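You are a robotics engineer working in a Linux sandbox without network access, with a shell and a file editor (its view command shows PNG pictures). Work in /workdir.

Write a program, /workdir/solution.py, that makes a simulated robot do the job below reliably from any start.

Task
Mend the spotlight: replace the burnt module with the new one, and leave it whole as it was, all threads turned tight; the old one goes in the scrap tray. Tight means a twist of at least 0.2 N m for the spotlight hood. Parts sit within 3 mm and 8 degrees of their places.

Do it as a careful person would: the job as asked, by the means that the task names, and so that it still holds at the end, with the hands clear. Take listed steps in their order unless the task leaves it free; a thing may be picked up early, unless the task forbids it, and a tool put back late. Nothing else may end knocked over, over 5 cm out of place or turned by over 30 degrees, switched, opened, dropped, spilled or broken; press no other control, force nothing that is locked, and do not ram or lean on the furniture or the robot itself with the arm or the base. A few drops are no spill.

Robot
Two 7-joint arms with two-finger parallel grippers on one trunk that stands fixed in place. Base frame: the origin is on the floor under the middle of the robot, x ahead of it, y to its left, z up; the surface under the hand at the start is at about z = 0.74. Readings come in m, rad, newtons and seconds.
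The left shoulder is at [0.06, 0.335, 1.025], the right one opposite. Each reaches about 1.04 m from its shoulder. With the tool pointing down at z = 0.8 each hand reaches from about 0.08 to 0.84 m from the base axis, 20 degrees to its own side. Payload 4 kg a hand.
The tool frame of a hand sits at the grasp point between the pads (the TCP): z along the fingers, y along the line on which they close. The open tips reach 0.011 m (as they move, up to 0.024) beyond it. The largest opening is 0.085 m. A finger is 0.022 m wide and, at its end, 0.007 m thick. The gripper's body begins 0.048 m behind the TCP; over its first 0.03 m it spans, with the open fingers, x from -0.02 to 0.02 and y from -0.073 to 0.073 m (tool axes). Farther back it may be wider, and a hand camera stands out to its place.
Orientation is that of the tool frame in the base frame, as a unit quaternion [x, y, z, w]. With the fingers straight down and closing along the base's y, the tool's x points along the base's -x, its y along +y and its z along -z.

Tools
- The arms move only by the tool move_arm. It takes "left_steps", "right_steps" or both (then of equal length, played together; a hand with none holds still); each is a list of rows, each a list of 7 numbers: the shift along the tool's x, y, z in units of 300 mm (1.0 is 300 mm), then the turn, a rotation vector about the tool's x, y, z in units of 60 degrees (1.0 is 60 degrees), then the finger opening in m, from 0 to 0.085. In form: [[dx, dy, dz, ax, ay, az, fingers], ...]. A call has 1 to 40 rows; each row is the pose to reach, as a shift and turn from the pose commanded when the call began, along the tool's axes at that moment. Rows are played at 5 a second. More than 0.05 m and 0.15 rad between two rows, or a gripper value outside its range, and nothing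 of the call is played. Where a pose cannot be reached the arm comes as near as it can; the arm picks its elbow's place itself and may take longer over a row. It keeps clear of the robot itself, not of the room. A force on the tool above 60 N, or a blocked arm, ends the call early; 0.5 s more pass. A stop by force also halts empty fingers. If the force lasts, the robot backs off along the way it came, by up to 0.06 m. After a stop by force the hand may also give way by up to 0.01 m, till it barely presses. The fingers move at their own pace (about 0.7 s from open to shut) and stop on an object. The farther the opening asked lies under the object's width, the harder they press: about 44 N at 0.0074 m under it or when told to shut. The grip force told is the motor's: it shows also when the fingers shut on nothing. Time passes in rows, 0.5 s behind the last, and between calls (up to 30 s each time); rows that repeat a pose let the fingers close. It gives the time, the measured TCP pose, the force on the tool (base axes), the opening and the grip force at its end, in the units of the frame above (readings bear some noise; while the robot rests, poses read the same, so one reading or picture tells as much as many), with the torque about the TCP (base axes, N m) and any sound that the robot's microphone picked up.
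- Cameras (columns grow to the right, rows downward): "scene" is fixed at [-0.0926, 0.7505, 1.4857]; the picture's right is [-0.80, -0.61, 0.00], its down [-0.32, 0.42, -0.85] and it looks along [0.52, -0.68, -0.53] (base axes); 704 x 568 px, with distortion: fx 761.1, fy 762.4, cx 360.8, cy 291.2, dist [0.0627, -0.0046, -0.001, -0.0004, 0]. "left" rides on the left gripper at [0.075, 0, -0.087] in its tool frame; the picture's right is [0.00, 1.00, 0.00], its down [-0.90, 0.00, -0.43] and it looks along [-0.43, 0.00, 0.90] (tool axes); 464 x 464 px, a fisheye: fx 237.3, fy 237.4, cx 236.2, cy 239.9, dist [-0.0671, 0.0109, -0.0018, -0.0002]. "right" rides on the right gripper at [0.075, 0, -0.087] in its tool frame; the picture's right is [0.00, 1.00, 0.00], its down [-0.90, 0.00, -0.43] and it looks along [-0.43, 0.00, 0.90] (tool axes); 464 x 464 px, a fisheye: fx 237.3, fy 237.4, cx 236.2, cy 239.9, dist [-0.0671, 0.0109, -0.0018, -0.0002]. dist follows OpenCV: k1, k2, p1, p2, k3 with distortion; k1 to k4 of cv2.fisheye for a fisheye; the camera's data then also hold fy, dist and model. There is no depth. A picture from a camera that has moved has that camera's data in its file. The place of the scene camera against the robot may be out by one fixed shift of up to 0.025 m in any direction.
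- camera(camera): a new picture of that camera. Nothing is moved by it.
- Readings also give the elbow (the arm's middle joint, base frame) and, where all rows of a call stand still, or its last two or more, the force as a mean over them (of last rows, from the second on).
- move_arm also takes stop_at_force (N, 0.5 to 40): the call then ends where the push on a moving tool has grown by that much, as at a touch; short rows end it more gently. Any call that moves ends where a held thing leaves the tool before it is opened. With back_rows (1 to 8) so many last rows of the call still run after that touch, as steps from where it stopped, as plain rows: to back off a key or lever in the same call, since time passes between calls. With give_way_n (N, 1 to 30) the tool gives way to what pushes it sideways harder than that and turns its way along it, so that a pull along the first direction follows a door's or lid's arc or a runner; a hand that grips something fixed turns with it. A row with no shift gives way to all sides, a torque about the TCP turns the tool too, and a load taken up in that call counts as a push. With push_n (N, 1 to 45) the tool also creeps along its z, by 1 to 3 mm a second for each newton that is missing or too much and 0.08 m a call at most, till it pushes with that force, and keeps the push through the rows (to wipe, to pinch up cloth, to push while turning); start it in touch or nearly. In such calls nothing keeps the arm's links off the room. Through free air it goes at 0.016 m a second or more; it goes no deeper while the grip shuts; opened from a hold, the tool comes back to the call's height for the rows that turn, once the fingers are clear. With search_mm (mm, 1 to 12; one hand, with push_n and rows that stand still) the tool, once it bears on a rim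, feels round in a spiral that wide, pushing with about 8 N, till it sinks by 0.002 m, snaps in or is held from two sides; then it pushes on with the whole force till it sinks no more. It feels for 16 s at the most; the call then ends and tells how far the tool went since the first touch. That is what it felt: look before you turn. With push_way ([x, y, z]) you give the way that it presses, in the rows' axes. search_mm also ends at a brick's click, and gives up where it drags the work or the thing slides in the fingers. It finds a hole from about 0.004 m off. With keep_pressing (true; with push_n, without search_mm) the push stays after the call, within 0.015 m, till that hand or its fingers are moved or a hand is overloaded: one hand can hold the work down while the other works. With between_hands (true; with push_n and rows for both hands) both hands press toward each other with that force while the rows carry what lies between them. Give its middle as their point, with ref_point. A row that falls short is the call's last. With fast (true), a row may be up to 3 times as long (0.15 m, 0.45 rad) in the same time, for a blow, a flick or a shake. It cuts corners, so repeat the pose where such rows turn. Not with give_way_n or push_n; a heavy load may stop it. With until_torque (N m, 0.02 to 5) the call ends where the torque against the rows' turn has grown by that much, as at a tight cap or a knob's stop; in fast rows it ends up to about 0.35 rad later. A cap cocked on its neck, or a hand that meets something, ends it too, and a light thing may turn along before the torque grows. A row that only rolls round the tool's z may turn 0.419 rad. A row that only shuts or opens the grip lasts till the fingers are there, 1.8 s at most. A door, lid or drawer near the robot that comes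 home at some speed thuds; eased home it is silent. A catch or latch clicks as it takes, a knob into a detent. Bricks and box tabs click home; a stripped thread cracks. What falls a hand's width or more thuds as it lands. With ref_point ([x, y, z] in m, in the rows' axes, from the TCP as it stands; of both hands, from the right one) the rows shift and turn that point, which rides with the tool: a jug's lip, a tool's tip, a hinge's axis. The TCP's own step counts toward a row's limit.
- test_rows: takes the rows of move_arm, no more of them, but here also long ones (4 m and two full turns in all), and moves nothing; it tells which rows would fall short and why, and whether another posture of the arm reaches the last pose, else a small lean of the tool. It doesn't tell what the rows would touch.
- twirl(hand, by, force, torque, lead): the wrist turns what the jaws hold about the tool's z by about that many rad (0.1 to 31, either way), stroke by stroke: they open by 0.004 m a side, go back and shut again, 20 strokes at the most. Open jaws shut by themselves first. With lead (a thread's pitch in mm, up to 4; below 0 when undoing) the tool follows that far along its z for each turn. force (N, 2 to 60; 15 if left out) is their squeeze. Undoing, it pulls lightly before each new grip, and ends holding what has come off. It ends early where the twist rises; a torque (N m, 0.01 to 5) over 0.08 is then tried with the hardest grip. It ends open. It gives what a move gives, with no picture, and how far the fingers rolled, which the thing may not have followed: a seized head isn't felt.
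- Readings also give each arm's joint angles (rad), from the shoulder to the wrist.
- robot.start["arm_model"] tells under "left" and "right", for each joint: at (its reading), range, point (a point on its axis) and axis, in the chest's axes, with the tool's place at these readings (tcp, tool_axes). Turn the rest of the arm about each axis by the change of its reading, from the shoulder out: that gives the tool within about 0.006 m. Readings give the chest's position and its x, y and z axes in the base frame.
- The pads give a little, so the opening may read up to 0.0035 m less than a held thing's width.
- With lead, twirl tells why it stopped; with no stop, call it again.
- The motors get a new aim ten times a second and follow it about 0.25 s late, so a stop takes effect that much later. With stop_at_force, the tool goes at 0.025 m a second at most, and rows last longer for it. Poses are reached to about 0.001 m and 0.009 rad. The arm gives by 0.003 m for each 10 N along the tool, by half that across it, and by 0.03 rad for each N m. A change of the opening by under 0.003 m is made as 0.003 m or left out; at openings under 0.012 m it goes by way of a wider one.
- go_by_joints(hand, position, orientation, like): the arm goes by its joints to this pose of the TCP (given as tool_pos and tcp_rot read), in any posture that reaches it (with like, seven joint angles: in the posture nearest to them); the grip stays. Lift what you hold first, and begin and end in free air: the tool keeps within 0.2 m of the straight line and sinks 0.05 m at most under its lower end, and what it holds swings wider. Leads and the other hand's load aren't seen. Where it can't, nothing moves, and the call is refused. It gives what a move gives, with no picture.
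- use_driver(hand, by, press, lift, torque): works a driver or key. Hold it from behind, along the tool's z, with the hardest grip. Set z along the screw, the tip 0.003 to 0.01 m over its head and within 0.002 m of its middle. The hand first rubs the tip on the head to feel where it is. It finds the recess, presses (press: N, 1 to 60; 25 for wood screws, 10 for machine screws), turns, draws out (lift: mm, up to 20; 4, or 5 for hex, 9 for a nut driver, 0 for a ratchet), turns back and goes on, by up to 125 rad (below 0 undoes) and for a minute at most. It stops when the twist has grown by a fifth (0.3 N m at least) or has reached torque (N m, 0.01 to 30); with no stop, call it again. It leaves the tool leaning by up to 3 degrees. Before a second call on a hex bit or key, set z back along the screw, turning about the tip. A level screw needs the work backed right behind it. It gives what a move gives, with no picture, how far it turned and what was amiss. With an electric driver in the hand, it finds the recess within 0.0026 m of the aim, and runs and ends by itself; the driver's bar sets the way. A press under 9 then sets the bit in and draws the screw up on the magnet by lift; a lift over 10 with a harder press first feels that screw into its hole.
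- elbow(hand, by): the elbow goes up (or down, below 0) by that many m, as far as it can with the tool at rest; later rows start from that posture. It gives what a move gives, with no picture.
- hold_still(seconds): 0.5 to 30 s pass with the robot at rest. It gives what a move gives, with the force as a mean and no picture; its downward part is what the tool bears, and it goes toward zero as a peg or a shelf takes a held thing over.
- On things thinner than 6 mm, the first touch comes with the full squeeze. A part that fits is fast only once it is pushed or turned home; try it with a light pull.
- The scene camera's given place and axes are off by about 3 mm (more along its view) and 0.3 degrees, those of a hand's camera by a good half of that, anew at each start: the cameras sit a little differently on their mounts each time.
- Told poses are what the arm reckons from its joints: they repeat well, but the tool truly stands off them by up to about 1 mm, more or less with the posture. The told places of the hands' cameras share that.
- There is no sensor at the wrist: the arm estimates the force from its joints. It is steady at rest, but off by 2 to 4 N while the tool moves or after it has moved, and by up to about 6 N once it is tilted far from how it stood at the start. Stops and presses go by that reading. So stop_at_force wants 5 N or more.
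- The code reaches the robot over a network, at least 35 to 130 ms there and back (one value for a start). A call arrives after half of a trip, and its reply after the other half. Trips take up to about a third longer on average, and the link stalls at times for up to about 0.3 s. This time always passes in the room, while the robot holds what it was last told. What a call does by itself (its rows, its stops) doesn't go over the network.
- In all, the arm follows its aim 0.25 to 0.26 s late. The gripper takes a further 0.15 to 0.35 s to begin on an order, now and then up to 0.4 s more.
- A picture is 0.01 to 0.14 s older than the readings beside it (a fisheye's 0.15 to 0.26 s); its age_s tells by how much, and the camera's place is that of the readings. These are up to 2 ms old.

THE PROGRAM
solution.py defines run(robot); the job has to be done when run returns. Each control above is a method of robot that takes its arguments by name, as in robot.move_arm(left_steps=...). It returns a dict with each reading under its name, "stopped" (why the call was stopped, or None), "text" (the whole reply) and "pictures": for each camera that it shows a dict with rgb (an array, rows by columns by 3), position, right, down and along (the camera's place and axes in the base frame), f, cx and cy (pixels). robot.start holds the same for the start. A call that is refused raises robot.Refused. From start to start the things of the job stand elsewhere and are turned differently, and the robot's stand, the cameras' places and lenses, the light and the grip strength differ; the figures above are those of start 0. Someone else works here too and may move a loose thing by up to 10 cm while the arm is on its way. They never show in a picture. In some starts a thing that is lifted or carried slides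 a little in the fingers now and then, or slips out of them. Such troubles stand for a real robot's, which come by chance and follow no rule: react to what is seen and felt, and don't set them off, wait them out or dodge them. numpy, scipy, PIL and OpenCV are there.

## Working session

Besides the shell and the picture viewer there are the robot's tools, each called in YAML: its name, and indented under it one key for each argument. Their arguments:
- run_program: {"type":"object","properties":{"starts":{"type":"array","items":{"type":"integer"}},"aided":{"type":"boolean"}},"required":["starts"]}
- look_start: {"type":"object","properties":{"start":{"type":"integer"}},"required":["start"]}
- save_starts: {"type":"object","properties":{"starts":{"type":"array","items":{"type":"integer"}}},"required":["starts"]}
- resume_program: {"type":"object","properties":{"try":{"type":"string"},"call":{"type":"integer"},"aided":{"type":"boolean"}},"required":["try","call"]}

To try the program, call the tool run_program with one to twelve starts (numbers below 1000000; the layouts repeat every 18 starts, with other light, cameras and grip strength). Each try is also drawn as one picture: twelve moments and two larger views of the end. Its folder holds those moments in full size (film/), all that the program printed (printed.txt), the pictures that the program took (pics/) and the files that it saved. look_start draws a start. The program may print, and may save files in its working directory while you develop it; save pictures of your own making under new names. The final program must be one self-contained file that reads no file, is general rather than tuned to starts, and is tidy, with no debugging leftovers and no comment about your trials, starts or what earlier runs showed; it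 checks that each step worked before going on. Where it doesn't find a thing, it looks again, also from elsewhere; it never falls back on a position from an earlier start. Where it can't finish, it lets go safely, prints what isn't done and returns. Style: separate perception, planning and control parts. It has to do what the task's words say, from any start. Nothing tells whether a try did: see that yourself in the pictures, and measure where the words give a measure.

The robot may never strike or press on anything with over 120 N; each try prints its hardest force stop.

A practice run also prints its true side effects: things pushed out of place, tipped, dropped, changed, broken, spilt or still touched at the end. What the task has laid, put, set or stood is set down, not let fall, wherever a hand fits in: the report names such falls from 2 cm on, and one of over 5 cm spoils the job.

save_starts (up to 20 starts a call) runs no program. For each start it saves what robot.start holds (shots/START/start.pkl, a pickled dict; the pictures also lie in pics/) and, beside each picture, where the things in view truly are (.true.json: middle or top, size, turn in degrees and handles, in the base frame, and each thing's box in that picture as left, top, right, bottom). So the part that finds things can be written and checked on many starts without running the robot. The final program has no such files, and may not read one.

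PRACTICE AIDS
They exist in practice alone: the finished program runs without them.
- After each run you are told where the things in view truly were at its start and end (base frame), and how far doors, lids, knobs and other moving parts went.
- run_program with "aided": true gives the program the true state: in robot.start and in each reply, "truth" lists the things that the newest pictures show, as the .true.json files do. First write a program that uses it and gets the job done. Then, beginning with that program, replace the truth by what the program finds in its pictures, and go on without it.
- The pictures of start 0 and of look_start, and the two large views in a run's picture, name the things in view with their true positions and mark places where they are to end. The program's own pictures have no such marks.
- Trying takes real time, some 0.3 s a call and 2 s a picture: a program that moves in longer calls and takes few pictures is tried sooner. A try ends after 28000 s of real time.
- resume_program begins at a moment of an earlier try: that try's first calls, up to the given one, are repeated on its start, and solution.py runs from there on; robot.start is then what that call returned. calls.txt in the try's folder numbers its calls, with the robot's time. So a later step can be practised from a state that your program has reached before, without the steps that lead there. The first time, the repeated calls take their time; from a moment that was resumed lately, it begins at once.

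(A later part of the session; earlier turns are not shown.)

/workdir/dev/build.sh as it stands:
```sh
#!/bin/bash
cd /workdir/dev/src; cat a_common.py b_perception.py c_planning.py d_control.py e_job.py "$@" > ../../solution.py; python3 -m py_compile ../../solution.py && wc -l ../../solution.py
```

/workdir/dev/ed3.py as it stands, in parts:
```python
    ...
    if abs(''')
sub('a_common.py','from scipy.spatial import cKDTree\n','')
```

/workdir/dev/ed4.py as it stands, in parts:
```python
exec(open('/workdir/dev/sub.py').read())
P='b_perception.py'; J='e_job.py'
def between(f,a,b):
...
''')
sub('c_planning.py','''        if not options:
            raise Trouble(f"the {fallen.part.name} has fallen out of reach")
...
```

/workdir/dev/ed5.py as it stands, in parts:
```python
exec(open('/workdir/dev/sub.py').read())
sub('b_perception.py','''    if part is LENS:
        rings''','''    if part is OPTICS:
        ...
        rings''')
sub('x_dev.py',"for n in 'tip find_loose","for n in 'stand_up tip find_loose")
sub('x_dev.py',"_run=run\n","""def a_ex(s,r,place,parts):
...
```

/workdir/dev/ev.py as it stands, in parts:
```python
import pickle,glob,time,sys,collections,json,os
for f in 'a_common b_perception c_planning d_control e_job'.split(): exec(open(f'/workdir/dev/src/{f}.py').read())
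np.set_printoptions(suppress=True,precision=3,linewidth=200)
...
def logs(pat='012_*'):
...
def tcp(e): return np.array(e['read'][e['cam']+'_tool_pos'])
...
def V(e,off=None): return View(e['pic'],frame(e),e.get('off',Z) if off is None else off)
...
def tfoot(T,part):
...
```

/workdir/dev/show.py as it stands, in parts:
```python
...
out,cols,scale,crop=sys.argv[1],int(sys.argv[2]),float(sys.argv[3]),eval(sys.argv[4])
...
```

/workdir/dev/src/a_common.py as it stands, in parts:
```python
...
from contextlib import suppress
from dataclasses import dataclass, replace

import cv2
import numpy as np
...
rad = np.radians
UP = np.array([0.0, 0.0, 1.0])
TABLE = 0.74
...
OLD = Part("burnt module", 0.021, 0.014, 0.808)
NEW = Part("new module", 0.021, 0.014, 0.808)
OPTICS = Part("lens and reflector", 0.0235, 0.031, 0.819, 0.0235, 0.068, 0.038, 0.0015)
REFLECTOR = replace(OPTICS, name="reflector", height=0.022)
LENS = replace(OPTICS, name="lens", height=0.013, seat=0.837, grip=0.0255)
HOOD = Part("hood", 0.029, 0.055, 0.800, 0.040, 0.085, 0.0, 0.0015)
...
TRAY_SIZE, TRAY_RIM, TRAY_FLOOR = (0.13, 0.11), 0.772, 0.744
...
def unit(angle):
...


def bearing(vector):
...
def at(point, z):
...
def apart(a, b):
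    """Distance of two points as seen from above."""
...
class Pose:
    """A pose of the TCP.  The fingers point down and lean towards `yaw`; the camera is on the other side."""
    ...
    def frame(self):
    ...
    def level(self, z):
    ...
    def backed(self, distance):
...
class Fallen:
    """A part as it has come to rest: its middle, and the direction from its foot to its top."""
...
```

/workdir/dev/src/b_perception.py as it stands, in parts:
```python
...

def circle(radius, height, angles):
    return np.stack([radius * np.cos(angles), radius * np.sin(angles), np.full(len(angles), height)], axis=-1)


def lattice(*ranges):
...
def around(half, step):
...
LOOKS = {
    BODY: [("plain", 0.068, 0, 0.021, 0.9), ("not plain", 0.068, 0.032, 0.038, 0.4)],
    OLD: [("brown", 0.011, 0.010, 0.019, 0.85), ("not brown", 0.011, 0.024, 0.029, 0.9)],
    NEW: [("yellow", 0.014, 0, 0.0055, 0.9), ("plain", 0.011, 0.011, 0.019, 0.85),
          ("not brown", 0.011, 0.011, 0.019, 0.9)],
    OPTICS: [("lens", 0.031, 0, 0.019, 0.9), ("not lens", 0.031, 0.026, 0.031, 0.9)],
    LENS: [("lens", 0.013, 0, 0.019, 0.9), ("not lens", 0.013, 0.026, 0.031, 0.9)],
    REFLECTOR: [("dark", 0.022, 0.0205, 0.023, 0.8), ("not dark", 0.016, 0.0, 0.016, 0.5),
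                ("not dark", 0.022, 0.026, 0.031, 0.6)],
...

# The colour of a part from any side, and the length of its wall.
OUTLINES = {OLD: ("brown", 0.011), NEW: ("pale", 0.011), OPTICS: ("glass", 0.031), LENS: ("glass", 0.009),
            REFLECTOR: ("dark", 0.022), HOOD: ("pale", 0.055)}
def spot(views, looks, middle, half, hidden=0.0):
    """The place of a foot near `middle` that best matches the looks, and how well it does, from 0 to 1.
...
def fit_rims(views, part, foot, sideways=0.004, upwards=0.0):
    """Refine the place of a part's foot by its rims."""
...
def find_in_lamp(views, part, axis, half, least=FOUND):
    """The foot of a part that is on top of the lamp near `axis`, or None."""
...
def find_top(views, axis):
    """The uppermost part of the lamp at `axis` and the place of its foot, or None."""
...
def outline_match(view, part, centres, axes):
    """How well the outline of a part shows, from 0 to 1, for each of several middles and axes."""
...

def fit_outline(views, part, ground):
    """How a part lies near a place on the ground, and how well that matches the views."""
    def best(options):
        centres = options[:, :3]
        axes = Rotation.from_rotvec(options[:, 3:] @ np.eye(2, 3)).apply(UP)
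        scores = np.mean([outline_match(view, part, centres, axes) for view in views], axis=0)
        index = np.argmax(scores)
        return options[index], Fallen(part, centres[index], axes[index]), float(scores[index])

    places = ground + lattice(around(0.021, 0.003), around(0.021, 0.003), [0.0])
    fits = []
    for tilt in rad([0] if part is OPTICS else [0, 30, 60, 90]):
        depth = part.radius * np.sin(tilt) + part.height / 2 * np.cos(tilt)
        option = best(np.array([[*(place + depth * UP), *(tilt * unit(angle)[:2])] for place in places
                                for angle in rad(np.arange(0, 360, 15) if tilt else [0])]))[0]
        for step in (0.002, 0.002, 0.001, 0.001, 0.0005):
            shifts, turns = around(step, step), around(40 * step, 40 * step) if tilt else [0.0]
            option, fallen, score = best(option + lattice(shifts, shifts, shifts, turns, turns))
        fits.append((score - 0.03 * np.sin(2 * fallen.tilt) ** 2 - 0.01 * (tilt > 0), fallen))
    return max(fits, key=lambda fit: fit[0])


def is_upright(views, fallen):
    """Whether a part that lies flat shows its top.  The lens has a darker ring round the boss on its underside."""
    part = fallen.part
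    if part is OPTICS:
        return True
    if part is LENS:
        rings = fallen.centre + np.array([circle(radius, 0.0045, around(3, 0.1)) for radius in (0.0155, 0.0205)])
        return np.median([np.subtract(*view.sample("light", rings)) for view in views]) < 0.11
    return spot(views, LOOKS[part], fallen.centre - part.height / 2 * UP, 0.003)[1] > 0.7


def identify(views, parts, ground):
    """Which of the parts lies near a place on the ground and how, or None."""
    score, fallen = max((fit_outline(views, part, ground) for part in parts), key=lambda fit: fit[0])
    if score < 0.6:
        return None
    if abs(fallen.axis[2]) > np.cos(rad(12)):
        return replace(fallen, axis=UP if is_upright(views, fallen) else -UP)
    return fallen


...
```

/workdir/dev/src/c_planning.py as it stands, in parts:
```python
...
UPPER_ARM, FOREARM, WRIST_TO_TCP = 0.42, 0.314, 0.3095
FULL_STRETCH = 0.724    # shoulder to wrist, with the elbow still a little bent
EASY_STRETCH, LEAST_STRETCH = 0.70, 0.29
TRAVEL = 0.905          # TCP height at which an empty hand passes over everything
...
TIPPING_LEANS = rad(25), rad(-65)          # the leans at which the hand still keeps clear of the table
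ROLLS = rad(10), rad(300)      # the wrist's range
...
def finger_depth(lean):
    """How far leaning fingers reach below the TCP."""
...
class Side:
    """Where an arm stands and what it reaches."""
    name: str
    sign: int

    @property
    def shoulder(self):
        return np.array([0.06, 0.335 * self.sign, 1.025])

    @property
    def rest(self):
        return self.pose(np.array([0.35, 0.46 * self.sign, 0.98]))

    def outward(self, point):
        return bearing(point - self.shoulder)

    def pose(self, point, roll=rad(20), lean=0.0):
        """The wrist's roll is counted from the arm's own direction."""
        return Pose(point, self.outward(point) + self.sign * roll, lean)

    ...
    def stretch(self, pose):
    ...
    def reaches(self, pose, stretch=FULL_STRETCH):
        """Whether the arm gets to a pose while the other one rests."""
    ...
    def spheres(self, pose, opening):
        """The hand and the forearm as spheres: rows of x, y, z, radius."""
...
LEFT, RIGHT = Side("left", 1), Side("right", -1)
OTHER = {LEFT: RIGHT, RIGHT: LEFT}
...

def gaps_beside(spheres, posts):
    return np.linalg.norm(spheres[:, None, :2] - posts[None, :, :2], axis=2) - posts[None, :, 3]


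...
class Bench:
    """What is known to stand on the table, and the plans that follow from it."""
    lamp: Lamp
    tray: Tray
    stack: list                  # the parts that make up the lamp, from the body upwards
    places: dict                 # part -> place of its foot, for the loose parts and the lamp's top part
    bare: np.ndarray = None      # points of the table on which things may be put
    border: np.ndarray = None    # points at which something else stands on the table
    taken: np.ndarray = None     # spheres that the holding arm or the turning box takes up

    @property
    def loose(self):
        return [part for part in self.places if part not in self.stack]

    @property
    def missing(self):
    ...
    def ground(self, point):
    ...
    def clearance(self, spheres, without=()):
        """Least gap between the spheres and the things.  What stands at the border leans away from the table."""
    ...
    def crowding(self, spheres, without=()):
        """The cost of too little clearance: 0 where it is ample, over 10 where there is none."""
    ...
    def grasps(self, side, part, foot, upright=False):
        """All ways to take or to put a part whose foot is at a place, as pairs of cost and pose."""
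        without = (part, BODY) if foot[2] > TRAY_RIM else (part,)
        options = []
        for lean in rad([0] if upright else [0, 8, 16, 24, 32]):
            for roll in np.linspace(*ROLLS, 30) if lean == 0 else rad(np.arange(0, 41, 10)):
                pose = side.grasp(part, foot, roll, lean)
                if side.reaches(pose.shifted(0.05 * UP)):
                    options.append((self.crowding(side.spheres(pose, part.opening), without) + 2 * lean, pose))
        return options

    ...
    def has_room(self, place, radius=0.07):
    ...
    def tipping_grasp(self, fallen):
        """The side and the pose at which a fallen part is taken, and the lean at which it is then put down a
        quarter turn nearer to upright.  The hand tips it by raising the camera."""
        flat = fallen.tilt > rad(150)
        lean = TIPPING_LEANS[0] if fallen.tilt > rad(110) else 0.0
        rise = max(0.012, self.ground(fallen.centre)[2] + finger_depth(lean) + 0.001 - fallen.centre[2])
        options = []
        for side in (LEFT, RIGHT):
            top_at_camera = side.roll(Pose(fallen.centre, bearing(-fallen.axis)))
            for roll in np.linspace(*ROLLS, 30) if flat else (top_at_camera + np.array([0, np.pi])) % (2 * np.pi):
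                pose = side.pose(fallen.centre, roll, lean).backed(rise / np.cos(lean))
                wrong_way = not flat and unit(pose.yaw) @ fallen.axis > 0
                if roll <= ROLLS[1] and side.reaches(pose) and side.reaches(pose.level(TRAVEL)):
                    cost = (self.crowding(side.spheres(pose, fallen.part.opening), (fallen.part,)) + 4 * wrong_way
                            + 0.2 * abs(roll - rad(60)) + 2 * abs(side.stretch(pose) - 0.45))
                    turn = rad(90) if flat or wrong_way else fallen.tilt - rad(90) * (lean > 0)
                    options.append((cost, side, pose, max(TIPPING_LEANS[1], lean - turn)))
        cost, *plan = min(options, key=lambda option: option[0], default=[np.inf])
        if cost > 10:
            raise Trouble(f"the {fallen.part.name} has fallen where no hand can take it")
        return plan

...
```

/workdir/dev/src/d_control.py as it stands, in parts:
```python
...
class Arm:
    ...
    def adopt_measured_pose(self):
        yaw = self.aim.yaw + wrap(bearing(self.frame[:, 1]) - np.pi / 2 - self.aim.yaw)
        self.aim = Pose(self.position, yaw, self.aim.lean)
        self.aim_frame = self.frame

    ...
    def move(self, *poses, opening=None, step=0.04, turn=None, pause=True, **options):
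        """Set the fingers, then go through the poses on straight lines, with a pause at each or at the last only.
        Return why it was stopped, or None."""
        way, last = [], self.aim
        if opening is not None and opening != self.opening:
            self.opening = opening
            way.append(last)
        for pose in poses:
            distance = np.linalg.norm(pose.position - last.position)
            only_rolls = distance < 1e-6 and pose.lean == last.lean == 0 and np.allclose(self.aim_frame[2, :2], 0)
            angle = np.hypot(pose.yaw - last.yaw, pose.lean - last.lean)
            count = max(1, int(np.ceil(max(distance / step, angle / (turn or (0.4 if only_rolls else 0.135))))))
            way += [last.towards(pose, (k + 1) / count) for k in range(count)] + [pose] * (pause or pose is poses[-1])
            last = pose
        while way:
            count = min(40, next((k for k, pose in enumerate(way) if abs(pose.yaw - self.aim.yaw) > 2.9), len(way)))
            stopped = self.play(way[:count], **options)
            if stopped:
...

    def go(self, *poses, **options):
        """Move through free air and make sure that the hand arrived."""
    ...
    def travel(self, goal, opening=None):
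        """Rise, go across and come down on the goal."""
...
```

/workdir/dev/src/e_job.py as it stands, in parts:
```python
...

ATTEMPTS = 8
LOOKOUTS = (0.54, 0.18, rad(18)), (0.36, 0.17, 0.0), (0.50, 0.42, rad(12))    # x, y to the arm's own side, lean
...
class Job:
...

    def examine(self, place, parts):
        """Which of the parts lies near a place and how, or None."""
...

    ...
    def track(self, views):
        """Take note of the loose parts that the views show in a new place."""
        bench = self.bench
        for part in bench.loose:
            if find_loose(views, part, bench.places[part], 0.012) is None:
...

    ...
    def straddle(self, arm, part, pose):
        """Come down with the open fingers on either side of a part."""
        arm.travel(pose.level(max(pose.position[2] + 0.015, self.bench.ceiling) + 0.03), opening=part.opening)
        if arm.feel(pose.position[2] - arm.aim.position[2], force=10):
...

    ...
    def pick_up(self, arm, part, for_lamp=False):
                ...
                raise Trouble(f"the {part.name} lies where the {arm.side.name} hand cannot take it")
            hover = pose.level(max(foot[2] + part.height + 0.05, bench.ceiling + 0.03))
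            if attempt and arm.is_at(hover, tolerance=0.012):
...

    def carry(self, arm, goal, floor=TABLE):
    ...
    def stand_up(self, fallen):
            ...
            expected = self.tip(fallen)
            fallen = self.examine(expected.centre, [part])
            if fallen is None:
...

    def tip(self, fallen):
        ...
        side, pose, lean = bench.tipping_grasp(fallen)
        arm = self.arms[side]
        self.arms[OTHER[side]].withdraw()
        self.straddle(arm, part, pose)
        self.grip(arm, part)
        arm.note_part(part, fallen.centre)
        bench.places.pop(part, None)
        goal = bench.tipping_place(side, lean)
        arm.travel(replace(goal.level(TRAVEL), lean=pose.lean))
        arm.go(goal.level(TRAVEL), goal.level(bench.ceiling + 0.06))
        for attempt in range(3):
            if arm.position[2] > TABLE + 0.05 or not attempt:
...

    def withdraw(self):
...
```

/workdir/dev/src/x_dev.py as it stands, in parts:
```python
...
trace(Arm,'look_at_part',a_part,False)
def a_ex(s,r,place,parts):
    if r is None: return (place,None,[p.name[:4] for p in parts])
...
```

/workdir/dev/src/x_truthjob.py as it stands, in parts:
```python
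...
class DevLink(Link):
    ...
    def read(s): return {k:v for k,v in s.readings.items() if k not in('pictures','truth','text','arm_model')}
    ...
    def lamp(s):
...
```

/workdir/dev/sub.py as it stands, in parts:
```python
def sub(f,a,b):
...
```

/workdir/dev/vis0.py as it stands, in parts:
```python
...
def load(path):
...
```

```bash
cd /workdir; cat > dev/t5.py <<'EOF'
exec(open('/workdir/dev/ev.py').read())
def show(run,lo,hi,side,thing):
    for c in pickle.load(open(f'/workdir/runs/{run}/calls.pkl','rb')):
        if lo<=c['n']<=hi and c['control']!='camera' or lo<=c['n']<=hi and thing in c['truth']:
            r=c['read']; F=Rotation.from_quat(r[side+'_tcp_rot']).as_matrix(); yaw=bearing(F[:,1])-np.pi/2
            t=c['truth'].get(thing,{})
            print(c['n'],c['tag'][-28:],np.array(r[side+'_tool_pos']),'y%.0f l%.0f'%(np.degrees(yaw),np.degrees(np.arctan2(F[:,2]@unit(yaw),-F[2,2]))),'w%.3f'%r[side+'_gripper_width'],'F%.0f'%np.linalg.norm(r[side+'_wrist_force']),t.get('centre'),t.get('tilt'),(c['stopped'] or '')[:30])
if __name__=='__main__' and len(sys.argv)>1:
    a=sys.argv; show(a[1],int(a[2]),int(a[3]),a[4],a[5])
EOF
python3 dev/t5.py 018_start3 294 305 right 'spotlight body';  python3 dev/t5.py 018_start3 389 398 right 'spotlight body'; python3 dev/t5.py 018_start8 228 232 right reflector; python3 dev/t5.py 018_start14 643 647 right module; grep -n 'STOP\|DROP' runs/018_start14/dev.txt | head -3 | cut -c1-140
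```

```text
294 make_ready/shift/pick_up [0.424 0.189 0.766] y-45 l-0 w0.047 F0 [0.621, -0.198, 0.777] 0 
295 make_ready/shift/park [0.424 0.189 0.766] y-45 l-0 w0.047 F0 [0.621, -0.198, 0.777] 0 
296 ark/carry/carry/go/move/play [0.424 0.189 0.841] y-45 l-0 w0.047 F0 [0.621, -0.198, 0.777] 0 
297 ark/carry/carry/go/move/play [ 0.26  -0.1    0.841] y-40 l-0 w0.047 F2 [0.621, -0.198, 0.777] 0 
298 make_ready/shift/park [ 0.26  -0.1    0.841] y-40 l-0 w0.047 F2 [0.621, -0.198, 0.777] 0 
299 park/set_down/feel/move/play [ 0.26  -0.1    0.766] y-40 l-0 w0.047 F2 [0.621, -0.198, 0.777] 0 stopped in row 28 (right hand)
300 t/park/set_down/look_at_part [ 0.26  -0.1    0.766] y-40 l-0 w0.047 F2 [0.621, -0.198, 0.777] 0 
301 et_down/release/go/move/play [ 0.26  -0.101  0.845] y-40 l-0 w0.069 F2 [0.621, -0.198, 0.777] 0 
302 /pick_up/travel/go/move/play [ 0.56  -0.305  0.825] y-56 l0 w0.062 F1 [0.644, -0.259, 0.777] 0 
303 ke_ready/shift/pick_up/sight [ 0.56  -0.305  0.825] y-56 l0 w0.062 F1 [0.644, -0.259, 0.777] 0 
304 straddle/travel/go/move/play [ 0.559 -0.305  0.825] y-56 l0 w0.062 F1 [0.644, -0.259, 0.777] 0 
305 k_up/straddle/feel/move/play [ 0.559 -0.305  0.812] y-56 l0 w0.062 F3 [0.645, -0.259, 0.777] 0 stopped in row 8 (right hand):
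389 up/sight/travel/go/move/play [ 0.559 -0.306  0.905] y-17 l-0 w0.062 F1 [0.65, -0.258, 0.777] 0 
390 ke_ready/shift/pick_up/sight [ 0.559 -0.306  0.905] y-17 l-0 w0.062 F1 [0.65, -0.258, 0.777] 0 
391 /pick_up/travel/go/move/play [ 0.559 -0.306  0.825] y-17 l-0 w0.062 F2 [0.65, -0.258, 0.777] 0 
392 ke_ready/shift/pick_up/sight [ 0.559 -0.306  0.825] y-17 l-0 w0.062 F2 [0.65, -0.258, 0.777] 0 
393 straddle/travel/go/move/play [ 0.559 -0.306  0.825] y-17 l-0 w0.062 F2 [0.65, -0.258, 0.777] 0 
394 k_up/straddle/feel/move/play [ 0.559 -0.306  0.762] y-17 l-0 w0.062 F2 [0.65, -0.258, 0.777] 0 
395 ke_ready/shift/pick_up/sight [ 0.559 -0.306  0.762] y-17 l-0 w0.062 F2 [0.65, -0.258, 0.777] 0 
396 up/sight/travel/go/move/play [ 0.559 -0.306  0.905] y-17 l-0 w0.062 F1 [0.65, -0.258, 0.777] 0 
397 ke_ready/shift/pick_up/sight [ 0.559 -0.306  0.905] y-17 l-0 w0.062 F1 [0.65, -0.258, 0.777] 0 
398 /pick_up/travel/go/move/play [ 0.559 -0.306  0.825] y-17 l-0 w0.062 F2 [0.65, -0.258, 0.777] 0 
228 straddle/travel/go/move/play [ 0.435 -0.197  0.825] y-81 l25 w0.068 F2 None None 
229 /tip/straddle/feel/move/play [ 0.435 -0.198  0.766] y-81 l25 w0.068 F2 None None 
230 up/tip/grip/set_fingers/play [ 0.435 -0.198  0.766] y-81 l25 w0.045 F2 [0.437, -0.204, 0.751] 180 
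231 d_up/tip/travel/go/move/play [ 0.44  -0.205  0.905] y-81 l25 w0.045 F2 [0.442, -0.211, 0.891] 180 
232 ts/stand_up/tip/go/move/play [ 0.439 -0.205  0.885] y-81 l-65 w0.036 F2 [0.451, -0.243, 0.753] 1 stopped in row 14 (right hand)
643 straddle/travel/go/move/play [0.437 0.182 0.825] y-97 l0 w0.062 F3 [0.437, 0.182, 0.761] 90 
644 /tip/straddle/feel/move/play [0.437 0.183 0.775] y-97 l0 w0.062 F2 [0.437, 0.182, 0.761] 90 
645 up/tip/grip/set_fingers/play [0.437 0.183 0.775] y-97 l0 w0.042 F3 [0.437, 0.182, 0.761] 90 
646 d_up/tip/travel/go/move/play [ 0.425 -0.206  0.905] y-81 l0 w0.042 F2 [0.425, -0.206, 0.891] 90 
647 ts/stand_up/tip/go/move/play [ 0.425 -0.205  0.855] y-80 l-65 w0.030 F1 [0.46, -0.274, 0.752] 4 stopped in row 13 (right hand)
9:  30 #16         STOP stopped in row 6 (right hand): the held thing left the tool; the commanded pose is now the measured one
21:  72 #36       DROP new module d 0.124 foot [ 0.634  -0.0257  0.7598]
39: 258 #115    DROP lens and reflector d 0.000 foot [ 0.5138 -0.0435  0.8422]
```

```bash
cd /workdir; python3 dev/show.py dev/a.png 4 0.7 None 018_start3:392,395,178,180 ; for s in 3 14 5 8; do mkdir -p dev/keep/018_start$s; cp -r runs/018_start$s/{pics,log.pkl,calls.pkl,dev.txt} dev/keep/018_start$s/; done; du -sh dev/keep
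```

```text
339M	dev/keep
```

View /workdir/dev/a.png

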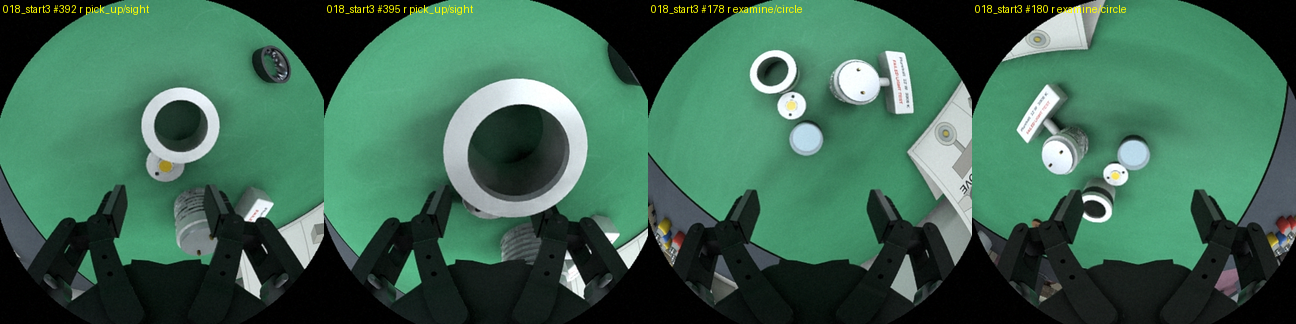

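```bash
cd /workdir; cat > dev/ed6.py <<'EOF'
exec(open('/workdir/dev/sub.py').read())
P='b_perception.py'; J='e_job.py'; C='c_planning.py'; D='d_control.py'
def between(f,a,b):
    s=open('/workdir/dev/src/'+f).read(); i=s.index(a); return s[i:s.index(b,i)]
sub(P,'OPTICS: ("glass", 0.031)','OPTICS: ("glass", 0.009)')
sub(P,'# The colour of a part from any side, and the length of its wall.','# The colour of a part from any side, and the length of its wall.  The optics are known by the height of their lens.')
sub(P,between(P,'def fit_outline','def is_upright'),'''def fit_outline(views, part, places, tilt):
    """How well a part at about this tilt matches the views at the best of some places, and how it lies there."""
    def best(options):
        centres = options[:, :3]
        axes = Rotation.from_rotvec(options[:, 3:] @ np.eye(2, 3)).apply(UP)
        scores = np.mean([outline_match(view, part, centres, axes) for view in views], axis=0)
        index = np.argmax(scores)
        return options[index], float(scores[index]), Fallen(part, centres[index], axes[index])

    rise = 0.0265 if part is OPTICS else part.radius * np.sin(tilt) + part.height / 2 * np.cos(tilt)
    option = best(np.array([[*(place + rise * UP), *(tilt * unit(angle)[:2])] for place in places
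                            for angle in rad(np.arange(0, 360, 15) if tilt else [0])]))[0]
    for step in (0.002, 0.002, 0.002, 0.001, 0.0005):
        shifts, turns = around(step, step), around(40 * step, 40 * step) if tilt else [0.0]
        option, score, fallen = best(option + lattice(shifts, shifts, shifts, turns, turns))
    return score - 0.05 * np.sin(2 * tilt) ** 2 - 0.01 * (tilt > 0), fallen


''')
sub(P,between(P,'def identify','    if score < 0.6'),'''def identify(views, parts, ground, half, may_lean):
    """Which of the parts lies near a place on the ground and how, or None."""
    places = ground + lattice(around(half, 0.003), around(half, 0.003), [0.0])
    tilts = rad([0, 30, 60, 90] if may_lean else [0, 90])
    fits = [fit_outline(views, part, places, tilt) for part in parts for tilt in tilts if part is not OPTICS or not tilt]
    score, fallen = max(fits, key=lambda fit: fit[0])
''')
sub(J,between(J,'    def examine','    def circle'),'''    def examine(self, place, parts, half=0.021):
        """Which of the parts lies near a place and how, or None."""
        over = Pose(at(place, TRAVEL), 0.0)
        sides = [side for side in (LEFT, RIGHT) if side.reaches(over)]
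        if not sides:
            return None
        side = min(sides, key=lambda side: abs(side.stretch(over) - 0.45) - self.arms[side].calibrated)
        self.arms[OTHER[side]].withdraw()
        views = self.circle(self.arms[side], place)
        return identify(views, parts, self.bench.ground(place), half, may_lean=not self.bench.has_room(place, 0.035))

''')
sub(J,'self.examine(expected.centre, [part])','self.examine(expected.centre, [part], 0.048)')
sub(J,'ATTEMPTS = 8','ATTEMPTS = 12')
sub(J,'''        arm.travel(replace(goal.level(TRAVEL), lean=pose.lean))
        arm.go(goal.level(TRAVEL), goal.level(bench.ceiling + 0.06))
''','''        self.carry(arm, replace(goal, lean=pose.lean), floor=TRAY_RIM)
        self.carry(arm, goal, floor=TRAY_RIM)
''')
sub(J,'''        """Take note of the loose parts that the views show in a new place."""
        bench = self.bench
''','''        """Take note of the loose parts, and of the shut lamp, if the views show them in a new place."""
        bench = self.bench
        if HOOD in bench.stack and not self.holding and find_in_lamp(views, HOOD, bench.lamp.axis, 0.012) is None:
            foot = find_in_lamp(views, HOOD, bench.lamp.axis, 0.12, least=0.8)
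            if foot is not None:
                bench.lamp = replace(bench.lamp, axis=at(foot, TABLE))
''')
sub(J,'max(pose.position[2] + 0.015, self.bench.ceiling) + 0.03)','max(pose.position[2] + 0.045, self.bench.safe_height))')
sub(J,'max(foot[2] + part.height + 0.05, bench.ceiling + 0.03))','max(foot[2] + part.height + 0.05, bench.safe_height))')
sub(C,'''    @property
    def tray_side''','''    @property
    def safe_height(self):
        """The TCP height down to which open fingers meet nothing that may have been moved."""
        return max(self.ceiling, self.stack[-1].top if self.taken is None else TABLE) + 0.03

    @property
    def tray_side''')
sub(C,'''                    options.append((self.crowding(side.spheres(pose, part.opening), without) + 2 * lean, pose))
''','''                    hidden = self.clearance(line_of_sight(pose, part, foot), without) < 0
                    cost = self.crowding(side.spheres(pose, part.opening), without) + 2 * lean + 3 * hidden
                    options.append((cost, pose))
''')
sub(C,'''def gaps_beside''','''def line_of_sight(pose, part, foot):
    """Spheres that fill the room between the hand's camera and the top of a part."""
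    return np.linspace([*(pose.position + pose.frame @ CAMERA), 0.0], [*(foot + part.height * UP), part.radius], 8)[2:6]


def gaps_beside''')
sub(C,'FULL_STRETCH = 0.724','CAMERA = np.array([0.075, 0.0, -0.087])    # in tool axes\nFULL_STRETCH = 0.724')
sub(C,between(C,'        flat = fallen.tilt','        cost, *plan'),'''        flat, steep = fallen.tilt > rad(150), fallen.tilt > rad(110)
        options = []
        for side, lean in product((LEFT, RIGHT), (0.0, TIPPING_LEANS[0])):
            rise = max(0.012, self.ground(fallen.centre)[2] + finger_depth(lean) + 0.001 - fallen.centre[2])
            top_at_camera = side.roll(Pose(fallen.centre, bearing(-fallen.axis)))
            for roll in np.linspace(*ROLLS, 30) if flat else (top_at_camera + np.array([0, np.pi])) % (2 * np.pi):
                pose = side.pose(fallen.centre, roll, lean).backed(rise / np.cos(lean))
                wrong_way = not flat and unit(pose.yaw) @ fallen.axis > 0
                if roll <= ROLLS[1] and side.reaches(pose) and side.reaches(pose.level(TRAVEL)):
                    cost = (self.crowding(side.spheres(pose, fallen.part.opening), (fallen.part,)) + 4 * wrong_way
                            + 3 * (steep != (lean > 0)) + 0.2 * abs(roll - rad(60)) + 2 * abs(side.stretch(pose) - 0.45))
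                    turn = rad(90) if flat or wrong_way else fallen.tilt - rad(90) * steep
                    options.append((cost, side, pose, max(TIPPING_LEANS[1], lean - turn)))
''')
sub('a_common.py','from dataclasses import dataclass, replace\n','from dataclasses import dataclass, replace\nfrom itertools import product\n')
sub(D,'''        self.aim = Pose(self.position, yaw, self.aim.lean)
''','''        lean = float(np.arctan2(self.frame[:, 2] @ unit(yaw), -self.frame[2, 2]))
        self.aim = Pose(self.position, yaw, self.aim.lean if abs(lean - self.aim.lean) < 0.01 else lean)
''')
sub('x_dev.py','def a_ex(s,r,place,parts)','def a_ex(s,r,place,parts,*a)')
EOF
python3 dev/ed6.py
cat > dev/t6.py <<'EOF'
exec(open('/workdir/dev/ev.py').read())
ALL=[OLD,NEW,OPTICS,LENS,REFLECTOR,HOOD]
for run,L in logs('../dev/keep/018_start'+sys.argv[1]):
    C=[e for e in L if 'examine' in e['tag']]; seen=[]
    for i in range(0,len(C),3):
        g=C[i:i+3]; p=at(tcp(g[0]),TABLE); key=(g[0]['cam'],*np.round(p[:2]/0.01))
        if key in seen: continue
        seen.append(key); T={}
        for e in g: T.update(e['truth'])
        near=[(n,t['tilt']) for n,t in T.items() if apart(t['centre'],p)<0.03]
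        f=identify([V(e) for e in g],ALL,p,0.021,True)
        print(g[2]['n'],g[0]['cam'][0],near,'->',f and (f.part.name,round(np.degrees(f.tilt))))
EOF
python3 dev/t6.py 14 > /tmp/a & python3 dev/t6.py 5 > /tmp/b; wait; cat /tmp/a /tmp/b | sed 's/spotlight //g'
```

```text
154 l [('module', 0)] -> ('new module', 0)
160 l [('hood', 0)] -> ('hood', 0)
265 r [('module', 180)] -> ('new module', 180)
274 l [('reflector', 0), ('lens', 0)] -> ('lens and reflector', 0)
280 l [('burnt module', 0)] -> ('burnt module', 0)
292 l [] -> None
298 l [('body', 0)] -> None
304 l [] -> None
386 r [('module', 180)] -> ('new module', 20)
445 l [('module', 180)] -> ('new module', 180)
504 l [('hood', 0)] -> ('hood', 0)
510 l [('module', 90)] -> ('new module', 92)
522 l [] -> None
542 l [('reflector', 0), ('lens', 0)] -> ('lens and reflector', 0)
556 l [('reflector', 0), ('lens', 0)] -> ('lens and reflector', 0)
622 l [('reflector', 0), ('lens', 11)] -> ('lens and reflector', 0)
164 r [('module', 0)] -> ('new module', 0)
170 r [('reflector', 0), ('lens', 0)] -> ('lens and reflector', 0)
176 r [('burnt module', 0)] -> ('burnt module', 0)
182 r [('hood', 0)] -> ('hood', 0)
259 r [('module', 0)] -> ('new module', 0)
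271 r [('hood', 0)] -> ('hood', 0)
277 r [('body', 0)] -> None
291 r [('reflector', 0), ('lens', 0)] -> ('lens and reflector', 0)
329 r [('reflector', 0), ('lens', 0)] -> ('lens and reflector', 0)
335 r [('module', 0)] -> ('new module', 0)
```

```bash
cd /workdir; cat > dev/ed7.py <<'EOF'
exec(open('/workdir/dev/sub.py').read())
J='e_job.py'; C='c_planning.py'; D='d_control.py'
sub(D,'abs(lean - self.aim.lean) < 0.01','abs(lean - self.aim.lean) < 0.06')
sub(D,'''        way, last = [], self.aim
        if opening is not None and opening != self.opening:
            self.opening = opening
            way.append(last)
''','''        last = self.aim
        way = [last] * (opening not in (None, self.opening) or not np.allclose(self.aim_frame, last.frame, atol=0.01))
        if opening is not None:
            self.opening = opening
''')
sub(J,'''        self.arms[OTHER[side]].withdraw()
        views = self.circle(self.arms[side], place)
        return identify(views, parts, self.bench.ground(place), half, may_lean=not self.bench.has_room(place, 0.035))
''','''        arm = self.arms[side]
        self.arms[OTHER[side]].withdraw()
        may_lean = arm.calibrated or not self.bench.has_room(place, 0.035)
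        return identify(self.circle(arm, place), parts, self.bench.ground(place), half, may_lean)
''')
sub(C,'bare: np.ndarray = None     ','bare: np.ndarray = ()       ')
sub(C,'border: np.ndarray = None   ','border: np.ndarray = ()     ')
EOF
python3 dev/ed7.py; dev/build.sh x_dev.py x_drop.py
cat > dev/brief.sh <<'EOF'
#!/bin/bash
# brief.sh run : the events of a run
grep 'DROP\|TROUBLE\|STOP\|tip (\|NOT NOT\|REFUSED\|Traceback\|Error\|None \[\|shift' /workdir/runs/$1/dev.txt | grep -v 'TROUBLE in \(find_loose\|make_ready\|stand_up\|shift\)' | sed 's/array//g; s/  */ /g; s/; the commanded pose.*//' | cut -c1-130 | head -${2:-30}
EOF
chmod +x dev/brief.sh
```

```text
1705 ../../solution.py
```

run_program:
  starts: [3,14,8,1]
  aided: true

```text
start 3: the program ran to its end; ended at 1539 s after 787 calls; force stops 0; side effects: none; picture: runs/019_start3/film.png
truly, at the start (base frame, m): spotlight body middle [0.621, -0.199, 0.777], turned -39.0 degrees; module middle [0.65, -0.066, 0.747], turned -91.0 degrees; spotlight lens middle [0.6, -0.225, 0.844], turned -39.0 degrees; spotlight hood middle [0.6, -0.225, 0.827], turned -39.0 degrees; scrap tray top [0.601, 0.232, 0.744], turned -110.0 degrees; scrap tray middle [0.601, 0.232, 0.756], turned -110.0 degrees
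truly, at the end (base frame, m): spotlight body middle [0.62, -0.199, 0.777], turned -39.0 degrees; module middle [0.606, -0.261, 0.761], turned 24.0 degrees; reflector middle [0.605, -0.325, 0.751], turned 120.0 degrees; spotlight lens middle [0.604, -0.325, 0.765], turned 121.0 degrees; spotlight hood middle [0.514, -0.281, 0.767], turned -57.0 degrees; burnt module middle [0.364, -0.115, 0.747], turned -33.0 degrees; scrap tray top [0.601, 0.232, 0.744], turned -110.0 degrees; scrap tray middle [0.601, 0.232, 0.756], turned -110.0 degrees
Interrupted: the new module slipped in the fingers.
Interrupted: not found: new module.
Interrupted: not found: new module.
Interrupted: not found: new module.
Interrupted: not found: new module.
Interrupted: not found: new module.
Interrupted: not found: new module.
Interrupted: not found: new module.
Interrupted: not found: new module.
Interrupted: not found: new module.
Interrupted: not found: new module.
Interrupted: not found: new module.
Interrupted: not found: new module.
Interrupted: not found: new module.
Not done: replace the module; close the lamp and tighten its hood; put the burnt module in the tray.

start 14: the program ran to its end; ended at 1280 s after 604 calls; force stops 0; side effects: none; picture: runs/019_start14/film.png
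truly, at the start (base frame, m): spotlight body middle [0.526, -0.075, 0.777], turned -157.0 degrees; module middle [0.721, -0.149, 0.747], turned 31.0 degrees; spotlight lens middle [0.513, -0.044, 0.844], turned -157.0 degrees; spotlight hood middle [0.513, -0.044, 0.827], turned -157.0 degrees; scrap tray top [0.639, 0.159, 0.744], turned -91.0 degrees; scrap tray middle [0.639, 0.159, 0.756], turned -91.0 degrees
truly, at the end (base frame, m): spotlight body middle [0.526, -0.077, 0.777], turned -158.0 degrees; spotlight lens middle [0.515, -0.047, 0.844], turned -160.0 degrees; spotlight hood middle [0.514, -0.046, 0.827], turned -165.0 degrees; burnt module middle [0.635, 0.157, 0.751], turned -135.0 degrees; scrap tray top [0.639, 0.159, 0.744], turned -91.0 degrees
Interrupted: the new module slipped in the fingers.
Interrupted: the new module slipped in the fingers.
Interrupted: the lens and reflector slipped in the fingers.
Interrupted: the new module slipped in the fingers.
Interrupted: the left hand did not get to [ 0.333 -0.039  0.905].
Interrupted: the fingers met something on their way to the new module.
Interrupted: the left hand did not get to [ 0.333 -0.039  0.905].
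The spotlight is mended, and the burnt module is in the scrap tray.

start 8: the program ran to its end; ended at 2571 s after 1378 calls; force stops 0; side effects: spot burnt was dropped, not set down; picture: runs/019_start8/film.png
truly, at the start (base frame, m): spotlight body middle [0.576, -0.019, 0.777], turned -161.0 degrees; module middle [0.742, 0.043, 0.747], turned 110.0 degrees; spotlight lens middle [0.565, 0.012, 0.844], turned -161.0 degrees; spotlight hood middle [0.565, 0.012, 0.827], turned -161.0 degrees; scrap tray top [0.664, 0.264, 0.744], turned -64.0 degrees; scrap tray middle [0.664, 0.264, 0.756], turned -64.0 degrees
truly, at the end (base frame, m): spotlight body middle [0.571, -0.02, 0.777], turned -160.0 degrees; module middle [0.56, 0.011, 0.815], turned -160.0 degrees; reflector middle [0.449, 0.248, 0.751], turned 39.0 degrees; spotlight lens middle [0.41, 0.156, 0.746], turned -100.0 degrees; spotlight hood middle [0.486, 0.08, 0.767], turned -110.0 degrees; burnt module middle [0.592, 0.16, 0.747], turned -153.0 degrees; scrap tray top [0.664, 0.265, 0.744], turned -63.0 degrees; yellow lamp middle [0.44, -0.77, 0.792], turned -90.0 degrees; red lamp middle [0.516, -0.77, 0.792], turned -90.0 degrees; scrap tray middle [0.664, 0.265, 0.756], turned -63.0 degrees; long divider middle [0.307, -0.85, 0.773], turned -90.0 degrees
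Interrupted: the lens and reflector slipped in the fingers.
Interrupted: the reflector slipped in the fingers.
Interrupted: the burnt module slipped in the fingers.
Interrupted: the reflector did not stay in its place.
Interrupted: the reflector did not stay in its place.
Interrupted: the reflector did not stay in its place.
Interrupted: the reflector did not stay in its place.
Interrupted: the reflector did not stay in its place.
Interrupted: the reflector did not stay in its place.
Interrupted: the reflector did not stay in its place.
Interrupted: the reflector did not stay in its place.
Interrupted: the reflector did not stay in its place.
Interrupted: the reflector did not stay in its place.
Interrupted: the reflector did not stay in its place.
Not done: close the lamp and tighten its hood; put the burnt module in the tray.

start 1: the program ran to its end; ended at 2732 s after 1442 calls; force stops 0; side effects: none; picture: runs/019_start1/film.png
truly, at the start (base frame, m): spotlight body middle [0.584, 0.048, 0.777], turned -39.0 degrees; module middle [0.541, -0.113, 0.747], turned -22.0 degrees; spotlight lens middle [0.563, 0.022, 0.844], turned -39.0 degrees; spotlight hood middle [0.563, 0.022, 0.827], turned -39.0 degrees; scrap tray top [0.582, 0.285, 0.744], turned -52.0 degrees; scrap tray middle [0.582, 0.285, 0.756], turned -52.0 degrees; leaflet middle [0.865, 0.103, 0.873], turned -94.0 degrees
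truly, at the end (base frame, m): spotlight body middle [0.576, 0.049, 0.777], turned -34.0 degrees; module middle [0.557, 0.022, 0.815], turned -35.0 degrees; reflector middle [0.439, -0.196, 0.751], turned 141.0 degrees; spotlight lens middle [0.695, -0.116, 0.746], turned -52.0 degrees; spotlight hood middle [0.484, -0.04, 0.767], turned -142.0 degrees; burnt module middle [0.425, 0.05, 0.747], turned -23.0 degrees; scrap tray top [0.582, 0.285, 0.744], turned -52.0 degrees; scrap tray middle [0.582, 0.285, 0.756], turned -52.0 degrees; yellow lamp middle [0.44, -0.82, 0.792], turned -90.0 degrees; red lamp middle [0.516, -0.82, 0.792], turned -90.0 degrees
Interrupted: the lens and reflector slipped in the fingers.
Interrupted: the reflector slipped in the fingers.
Interrupted: the reflector did not stay in its place.
Interrupted: the reflector did not stay in its place.
Interrupted: the reflector did not stay in its place.
Interrupted: the reflector did not stay in its place.
Interrupted: the reflector did not stay in its place.
Interrupted: the reflector did not stay in its place.
Interrupted: the reflector did not stay in its place.
Interrupted: the reflector did not stay in its place.
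Interrupted: the reflector did not stay in its place.
Interrupted: the reflector did not stay in its place.
Interrupted: the reflector did not stay in its place.
Interrupted: the reflector did not stay in its place.
Not done: close the lamp and tighten its hood; put the burnt module in the tray.
```

```bash
cd /workdir; dev/brief.sh 019_start14 16; grep -A12 'put_in reflector' runs/019_start1/dev.txt | head -9 | cut -c1-130; grep -A9 'pick_up.*reflector$' runs/019_start8/dev.txt | head -8 | cut -c1-130; grep -A9 'examine' runs/019_start3/dev.txt | head -9 | cut -c1-130; rm -rf dev/keep/018_start{3,8}; for s in 3 1 8; do mkdir -p dev/keep/019_start$s; cp -r runs/019_start$s/{pics,log.pkl,calls.pkl,dev.txt} dev/keep/019_start$s/; done
```

```text
 4 #4 shift new module 
 36 #17 STOP stopped in row 11 (right hand): the held thing left the tool
 37 #18 TROUBLE in carry the new module slipped in the fingers
 52 #25 shift new module 
 82 #38 DROP new module d 0.126 foot [ 0.6337 -0.0268 0.7596]
 268 #117 DROP lens and reflector d 0.000 foot [ 0.514 -0.0441 0.8419]
 273 #121 TROUBLE in take_out the lens and reflector slipped in the fingers
 492 #232 DROP new module d 0.016 foot [ 0.5266 -0.0353 0.8343]
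 497 #236 TROUBLE in put_in the new module slipped in the fingers
 582 #277 TROUBLE in examine the left hand did not get to [ 0.333 -0.039 0.905]
 670 #327 -> examine [ 0.531 -0.087 0.74 ] None ['refl', 'lens', 'lens']
 681 #333 -> examine [0.708 0.165 0.74 ] None ['refl', 'lens', 'lens']
 690 #339 -> examine [0.711 0.192 0.74 ] None ['refl', 'lens', 'lens']
 690 #339 tip ('new module', ([0.56 , 0.059, 0.751]), ([-0., -0., -1.]))
 703 #342 TROUBLE in tip the fingers met something on their way to the new module
 781 #381 TROUBLE in examine the left hand did not get to [ 0.333 -0.039 0.905]
 675 #320  put_in reflector
 675 #320    pick_up right reflector
 679 #322       -> sight reflector moved 0.4 [ 0.4389 -0.1959  0.74  ] err [-0.1  0.1  0. ]
 688 #327       -> sight reflector moved 0.5 [ 0.4384 -0.1961  0.74  ] err [-0.6 -0.1  0. ]
 690 #329       -> sight reflector moved 0.4 [ 0.4387 -0.1958  0.74  ] err [-0.3  0.2  0. ]
 699 #334       -> sight reflector moved 0.1 [ 0.4387 -0.1959  0.74  ] err [-0.3  0.1  0. ]
 700 #336       -> sight reflector moved 0.2 [ 0.4387 -0.1961  0.74  ] err [-0.3 -0.1  0. ]
 709 #341       -> sight reflector moved 0.1 [ 0.4386 -0.1961  0.74  ] err [-0.4 -0.1  0. ]
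 711 #343       -> sight reflector moved 0.1 [ 0.4387 -0.1962  0.74  ] err [-0.3 -0.2  0. ]
 714 #355    pick_up left reflector
 718 #357       -> sight reflector moved 0.8 [0.4487 0.2478 0.74  ] err [-0.3 -0.2  0. ]
 727 #362       -> sight reflector moved 0.7 [0.448  0.2476 0.74  ] err [-1.  -0.4  0. ]
 729 #364       -> sight reflector moved 0.9 [0.4489 0.2476 0.74  ] err [-0.1 -0.4  0. ]
 737 #369       -> sight reflector moved 0.8 [0.4481 0.2475 0.74  ] err [-0.9 -0.5  0. ]
 739 #371       -> sight reflector moved 0.5 [0.4486 0.2477 0.74  ] err [-0.4 -0.3  0. ]
 748 #376       -> sight reflector moved 0.7 [0.448  0.2474 0.74  ] err [-1.  -0.6  0. ]
 750 #378       -> sight reflector moved 0.7 [0.4486 0.2478 0.74  ] err [-0.4 -0.2  0. ]
 394 #179     -> examine burnt module [ 0.365  -0.1145  0.747 ] tilt 0 true [0.364, -0.115, 0.747] 0
 407 #185     -> examine lens and reflector [ 0.605  -0.325   0.7675] tilt 0 true [0.605, -0.325, 0.751] 0
 418 #191     -> examine hood [ 0.5145 -0.2805  0.769 ] tilt 0 true [0.514, -0.281, 0.767] 0
 427 #197     -> examine [ 0.639 -0.201  0.74 ] None ['new ']
 427 #197    stand_up ('burnt module', array([ 0.365 , -0.1145,  0.747 ]), array([0., 0., 1.]))
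 427 #197    stand_up ('lens and reflector', array([ 0.605 , -0.325 ,  0.7675]), array([0., 0., 1.]))
 427 #197    stand_up ('hood', array([ 0.5145, -0.2805,  0.769 ]), array([0., 0., 1.]))
 435 #199    TROUBLE in find_loose_parts not found: new module
 435 #199  let_go
```

```bash
cd /workdir; python3 dev/show.py dev/a.png 6 0.8 "(90,110,390,410)" 019_start1:322,325 019_start8:360 019_start3:143-148; python3 dev/t5.py 019_start14 275 277 left x; python3 dev/t5.py 019_start14 340 342 left module;python3 dev/t5.py 019_start14 340 342 right module; python3 dev/t5.py 019_start3 147 147 right module
```

```text
276 e/circle/travel/go/move/play [ 0.333 -0.039  0.905] y3 l0 w0.085 F2 None None 
277 e/circle/travel/go/move/play [ 0.333 -0.039  0.905] y2 l0 w0.085 F2 None None 
340 straddle/travel/go/move/play [0.657 0.144 0.906] y-162 l9 w0.062 F1 [0.56, 0.06, 0.747] 180 
341 straddle/travel/go/move/play [0.564 0.064 0.845] y-129 l25 w0.062 F4 [0.56, 0.06, 0.747] 180 
342 /tip/straddle/feel/move/play [0.565 0.064 0.788] y-129 l25 w0.062 F3 [0.56, 0.06, 0.747] 180 stopped in row 23 (left hand):
340 straddle/travel/go/move/play [ 0.35 -0.46  0.98] y-43 l0 w0.085 F3 [0.56, 0.06, 0.747] 180 
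341 straddle/travel/go/move/play [ 0.35 -0.46  0.98] y-43 l-0 w0.085 F3 [0.56, 0.06, 0.747] 180 
342 /tip/straddle/feel/move/play [ 0.35 -0.46  0.98] y-43 l-0 w0.085 F3 [0.56, 0.06, 0.747] 180 stopped in row 23 (left hand):
147 let_go/withdraw/take_posture [ 0.35 -0.46  0.98] y-43 l-0 w0.085 F1 [0.606, -0.261, 0.761] 90 
```

View /workdir/dev/a.png

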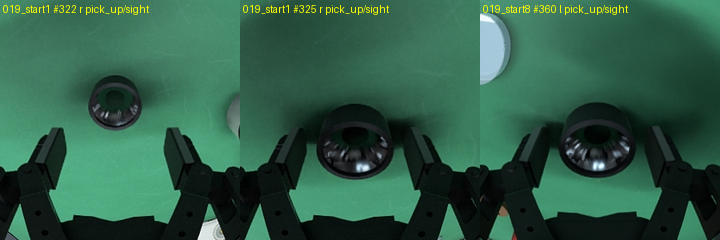

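```bash
cd /workdir; cat > dev/t7.py <<'EOF'
exec(open('/workdir/dev/ev.py').read())
LOOKS[REFLECTOR]=[("dark", 0.022, 0.0205, 0.023, 0.8),("not dark", 0.022, 0.026, 0.031, 0.4)]
for s in '18':
  for run,L in logs('../dev/keep/019_start'+s):
    es=[e for e in L if 'sight' in e['tag'] and 'reflector' in e['truth'] and apart(tcp(e),e['truth']['reflector']['centre'])<0.01 and e['n']>300][:3]
    for e in es:
        v=V(e); f=tfoot(e['truth'],REFLECTOR); looks=LOOKS[REFLECTOR]+[("ground",0.0,0.0315,0.0395,0.35)]
        print(e['n'],'%.3f'%tcp(e)[2],[round(spot([v],[l],f,0.001)[1],2) for l in looks],1000*(spot([v],looks,f,0.015)[0]-f),1000*(fit_rims([v],REFLECTOR,f+0.002*unit(1),0.005)-f))
    C=[e for e in L if 'inspect/circle' in e['tag']]; out=collections.Counter()
    for i in range(0,min(len(C),36),3):
        vs=[V(e) for e in C[i:i+3]]; ax=at(tcp(C[i]),TABLE); out[find_top(vs,ax)[0].name[:8],round(spot(vs,LOOKS[REFLECTOR],at(ax,REFLECTOR.seat),0.012)[1],1)]+=1
    print(dict(out))
for run,L in logs('../dev/keep/019_start3'):
    for lo,hi in ((136,142),(192,197)):
        vs=[V(e) for e in L if lo<=e['n']<=hi]; c=np.array([[0.606,-0.261,0.761]]); 
        print(len(vs),[max(outline_match(v,NEW,c.repeat(36,0),np.array([unit(a) for a in rad(np.arange(36)*5)]))).round(2) for v in vs])
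        ring=np.array([[0.6,-0.225,TABLE]])+np.vstack([circle(r,0,np.arange(0,6.28,0.07)) for r in (0.036,0.039,0.042,0.048,0.052)])
        for p in (NEW,OLD,LENS,REFLECTOR): print(p.name,[(round(s,2),f.centre) for s,f in (fit_outline(vs,p,ring,t) for t in (0,rad(90)))])
EOF
python3 dev/t7.py;  python3 dev/show.py dev/a.png 6 0.8 "(90,90,390,390)" 019_start3:136-142,192-197
```

```text
322 0.825 [0.99, 1.0, 0.99] [0. 0. 0.] [0.081 0.083 0.   ]
325 0.764 [0.99, 0.98, 0.96] [-1.  0.  0.] [-0.119 -0.117  0.   ]
327 0.905 [0.98, 1.0, 1.0] [-1.  0.  0.] [-0.519 -0.117  0.   ]
{('hood', 0.1): 3, ('lens and', 0.2): 1, ('burnt mo', 0.2): 1, ('lamp bod', 0.2): 1, ('new modu', 0.2): 2, ('new modu', 0.1): 4}
357 0.824 [0.99, 1.0, 0.99] [0. 0. 0.] [-0.219 -0.217  0.   ]
360 0.763 [0.99, 0.98, 0.96] [-1.  0.  0.] [ 0.081 -0.217  0.   ]
362 0.904 [0.99, 1.0, 1.0] [-1.  0.  0.] [-0.919 -0.417  0.   ]
{('hood', 0.1): 2, ('lens and', 0.1): 1, ('burnt mo', 0.3): 1, ('burnt mo', 0.2): 3, ('lamp bod', 0.1): 3, ('new modu', 0.1): 2}
2 [np.float32(0.14), np.float32(0.14)]
new module [(np.float64(0.58), array([ 0.584, -0.273,  0.745])), (np.float64(0.61), array([ 0.565, -0.234,  0.761]))]
burnt module [(np.float64(0.0), array([ 0.583, -0.275,  0.748])), (np.float64(-0.01), array([ 0.589, -0.272,  0.761]))]
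lens [(np.float64(0.43), array([ 0.638, -0.206,  0.742])), (np.float64(0.6), array([ 0.57 , -0.226,  0.764]))]
reflector [(np.float64(0.23), array([ 0.596, -0.171,  0.753])), (np.float64(0.25), array([ 0.582, -0.177,  0.761]))]
3 [np.float32(0.73), np.float32(0.63), np.float32(0.44)]
new module [(np.float64(0.36), array([ 0.617, -0.186,  0.747])), (np.float64(0.68), array([ 0.608, -0.262,  0.762]))]
burnt module [(np.float64(0.0), array([ 0.592, -0.189,  0.75 ])), (np.float64(-0.01), array([ 0.589, -0.192,  0.762]))]
lens [(np.float64(0.09), array([ 0.615, -0.186,  0.748])), (np.float64(0.31), array([ 0.607, -0.263,  0.762]))]
reflector [(np.float64(0.1), array([ 0.65 , -0.209,  0.756])), (np.float64(0.15), array([ 0.65 , -0.209,  0.761]))]
```

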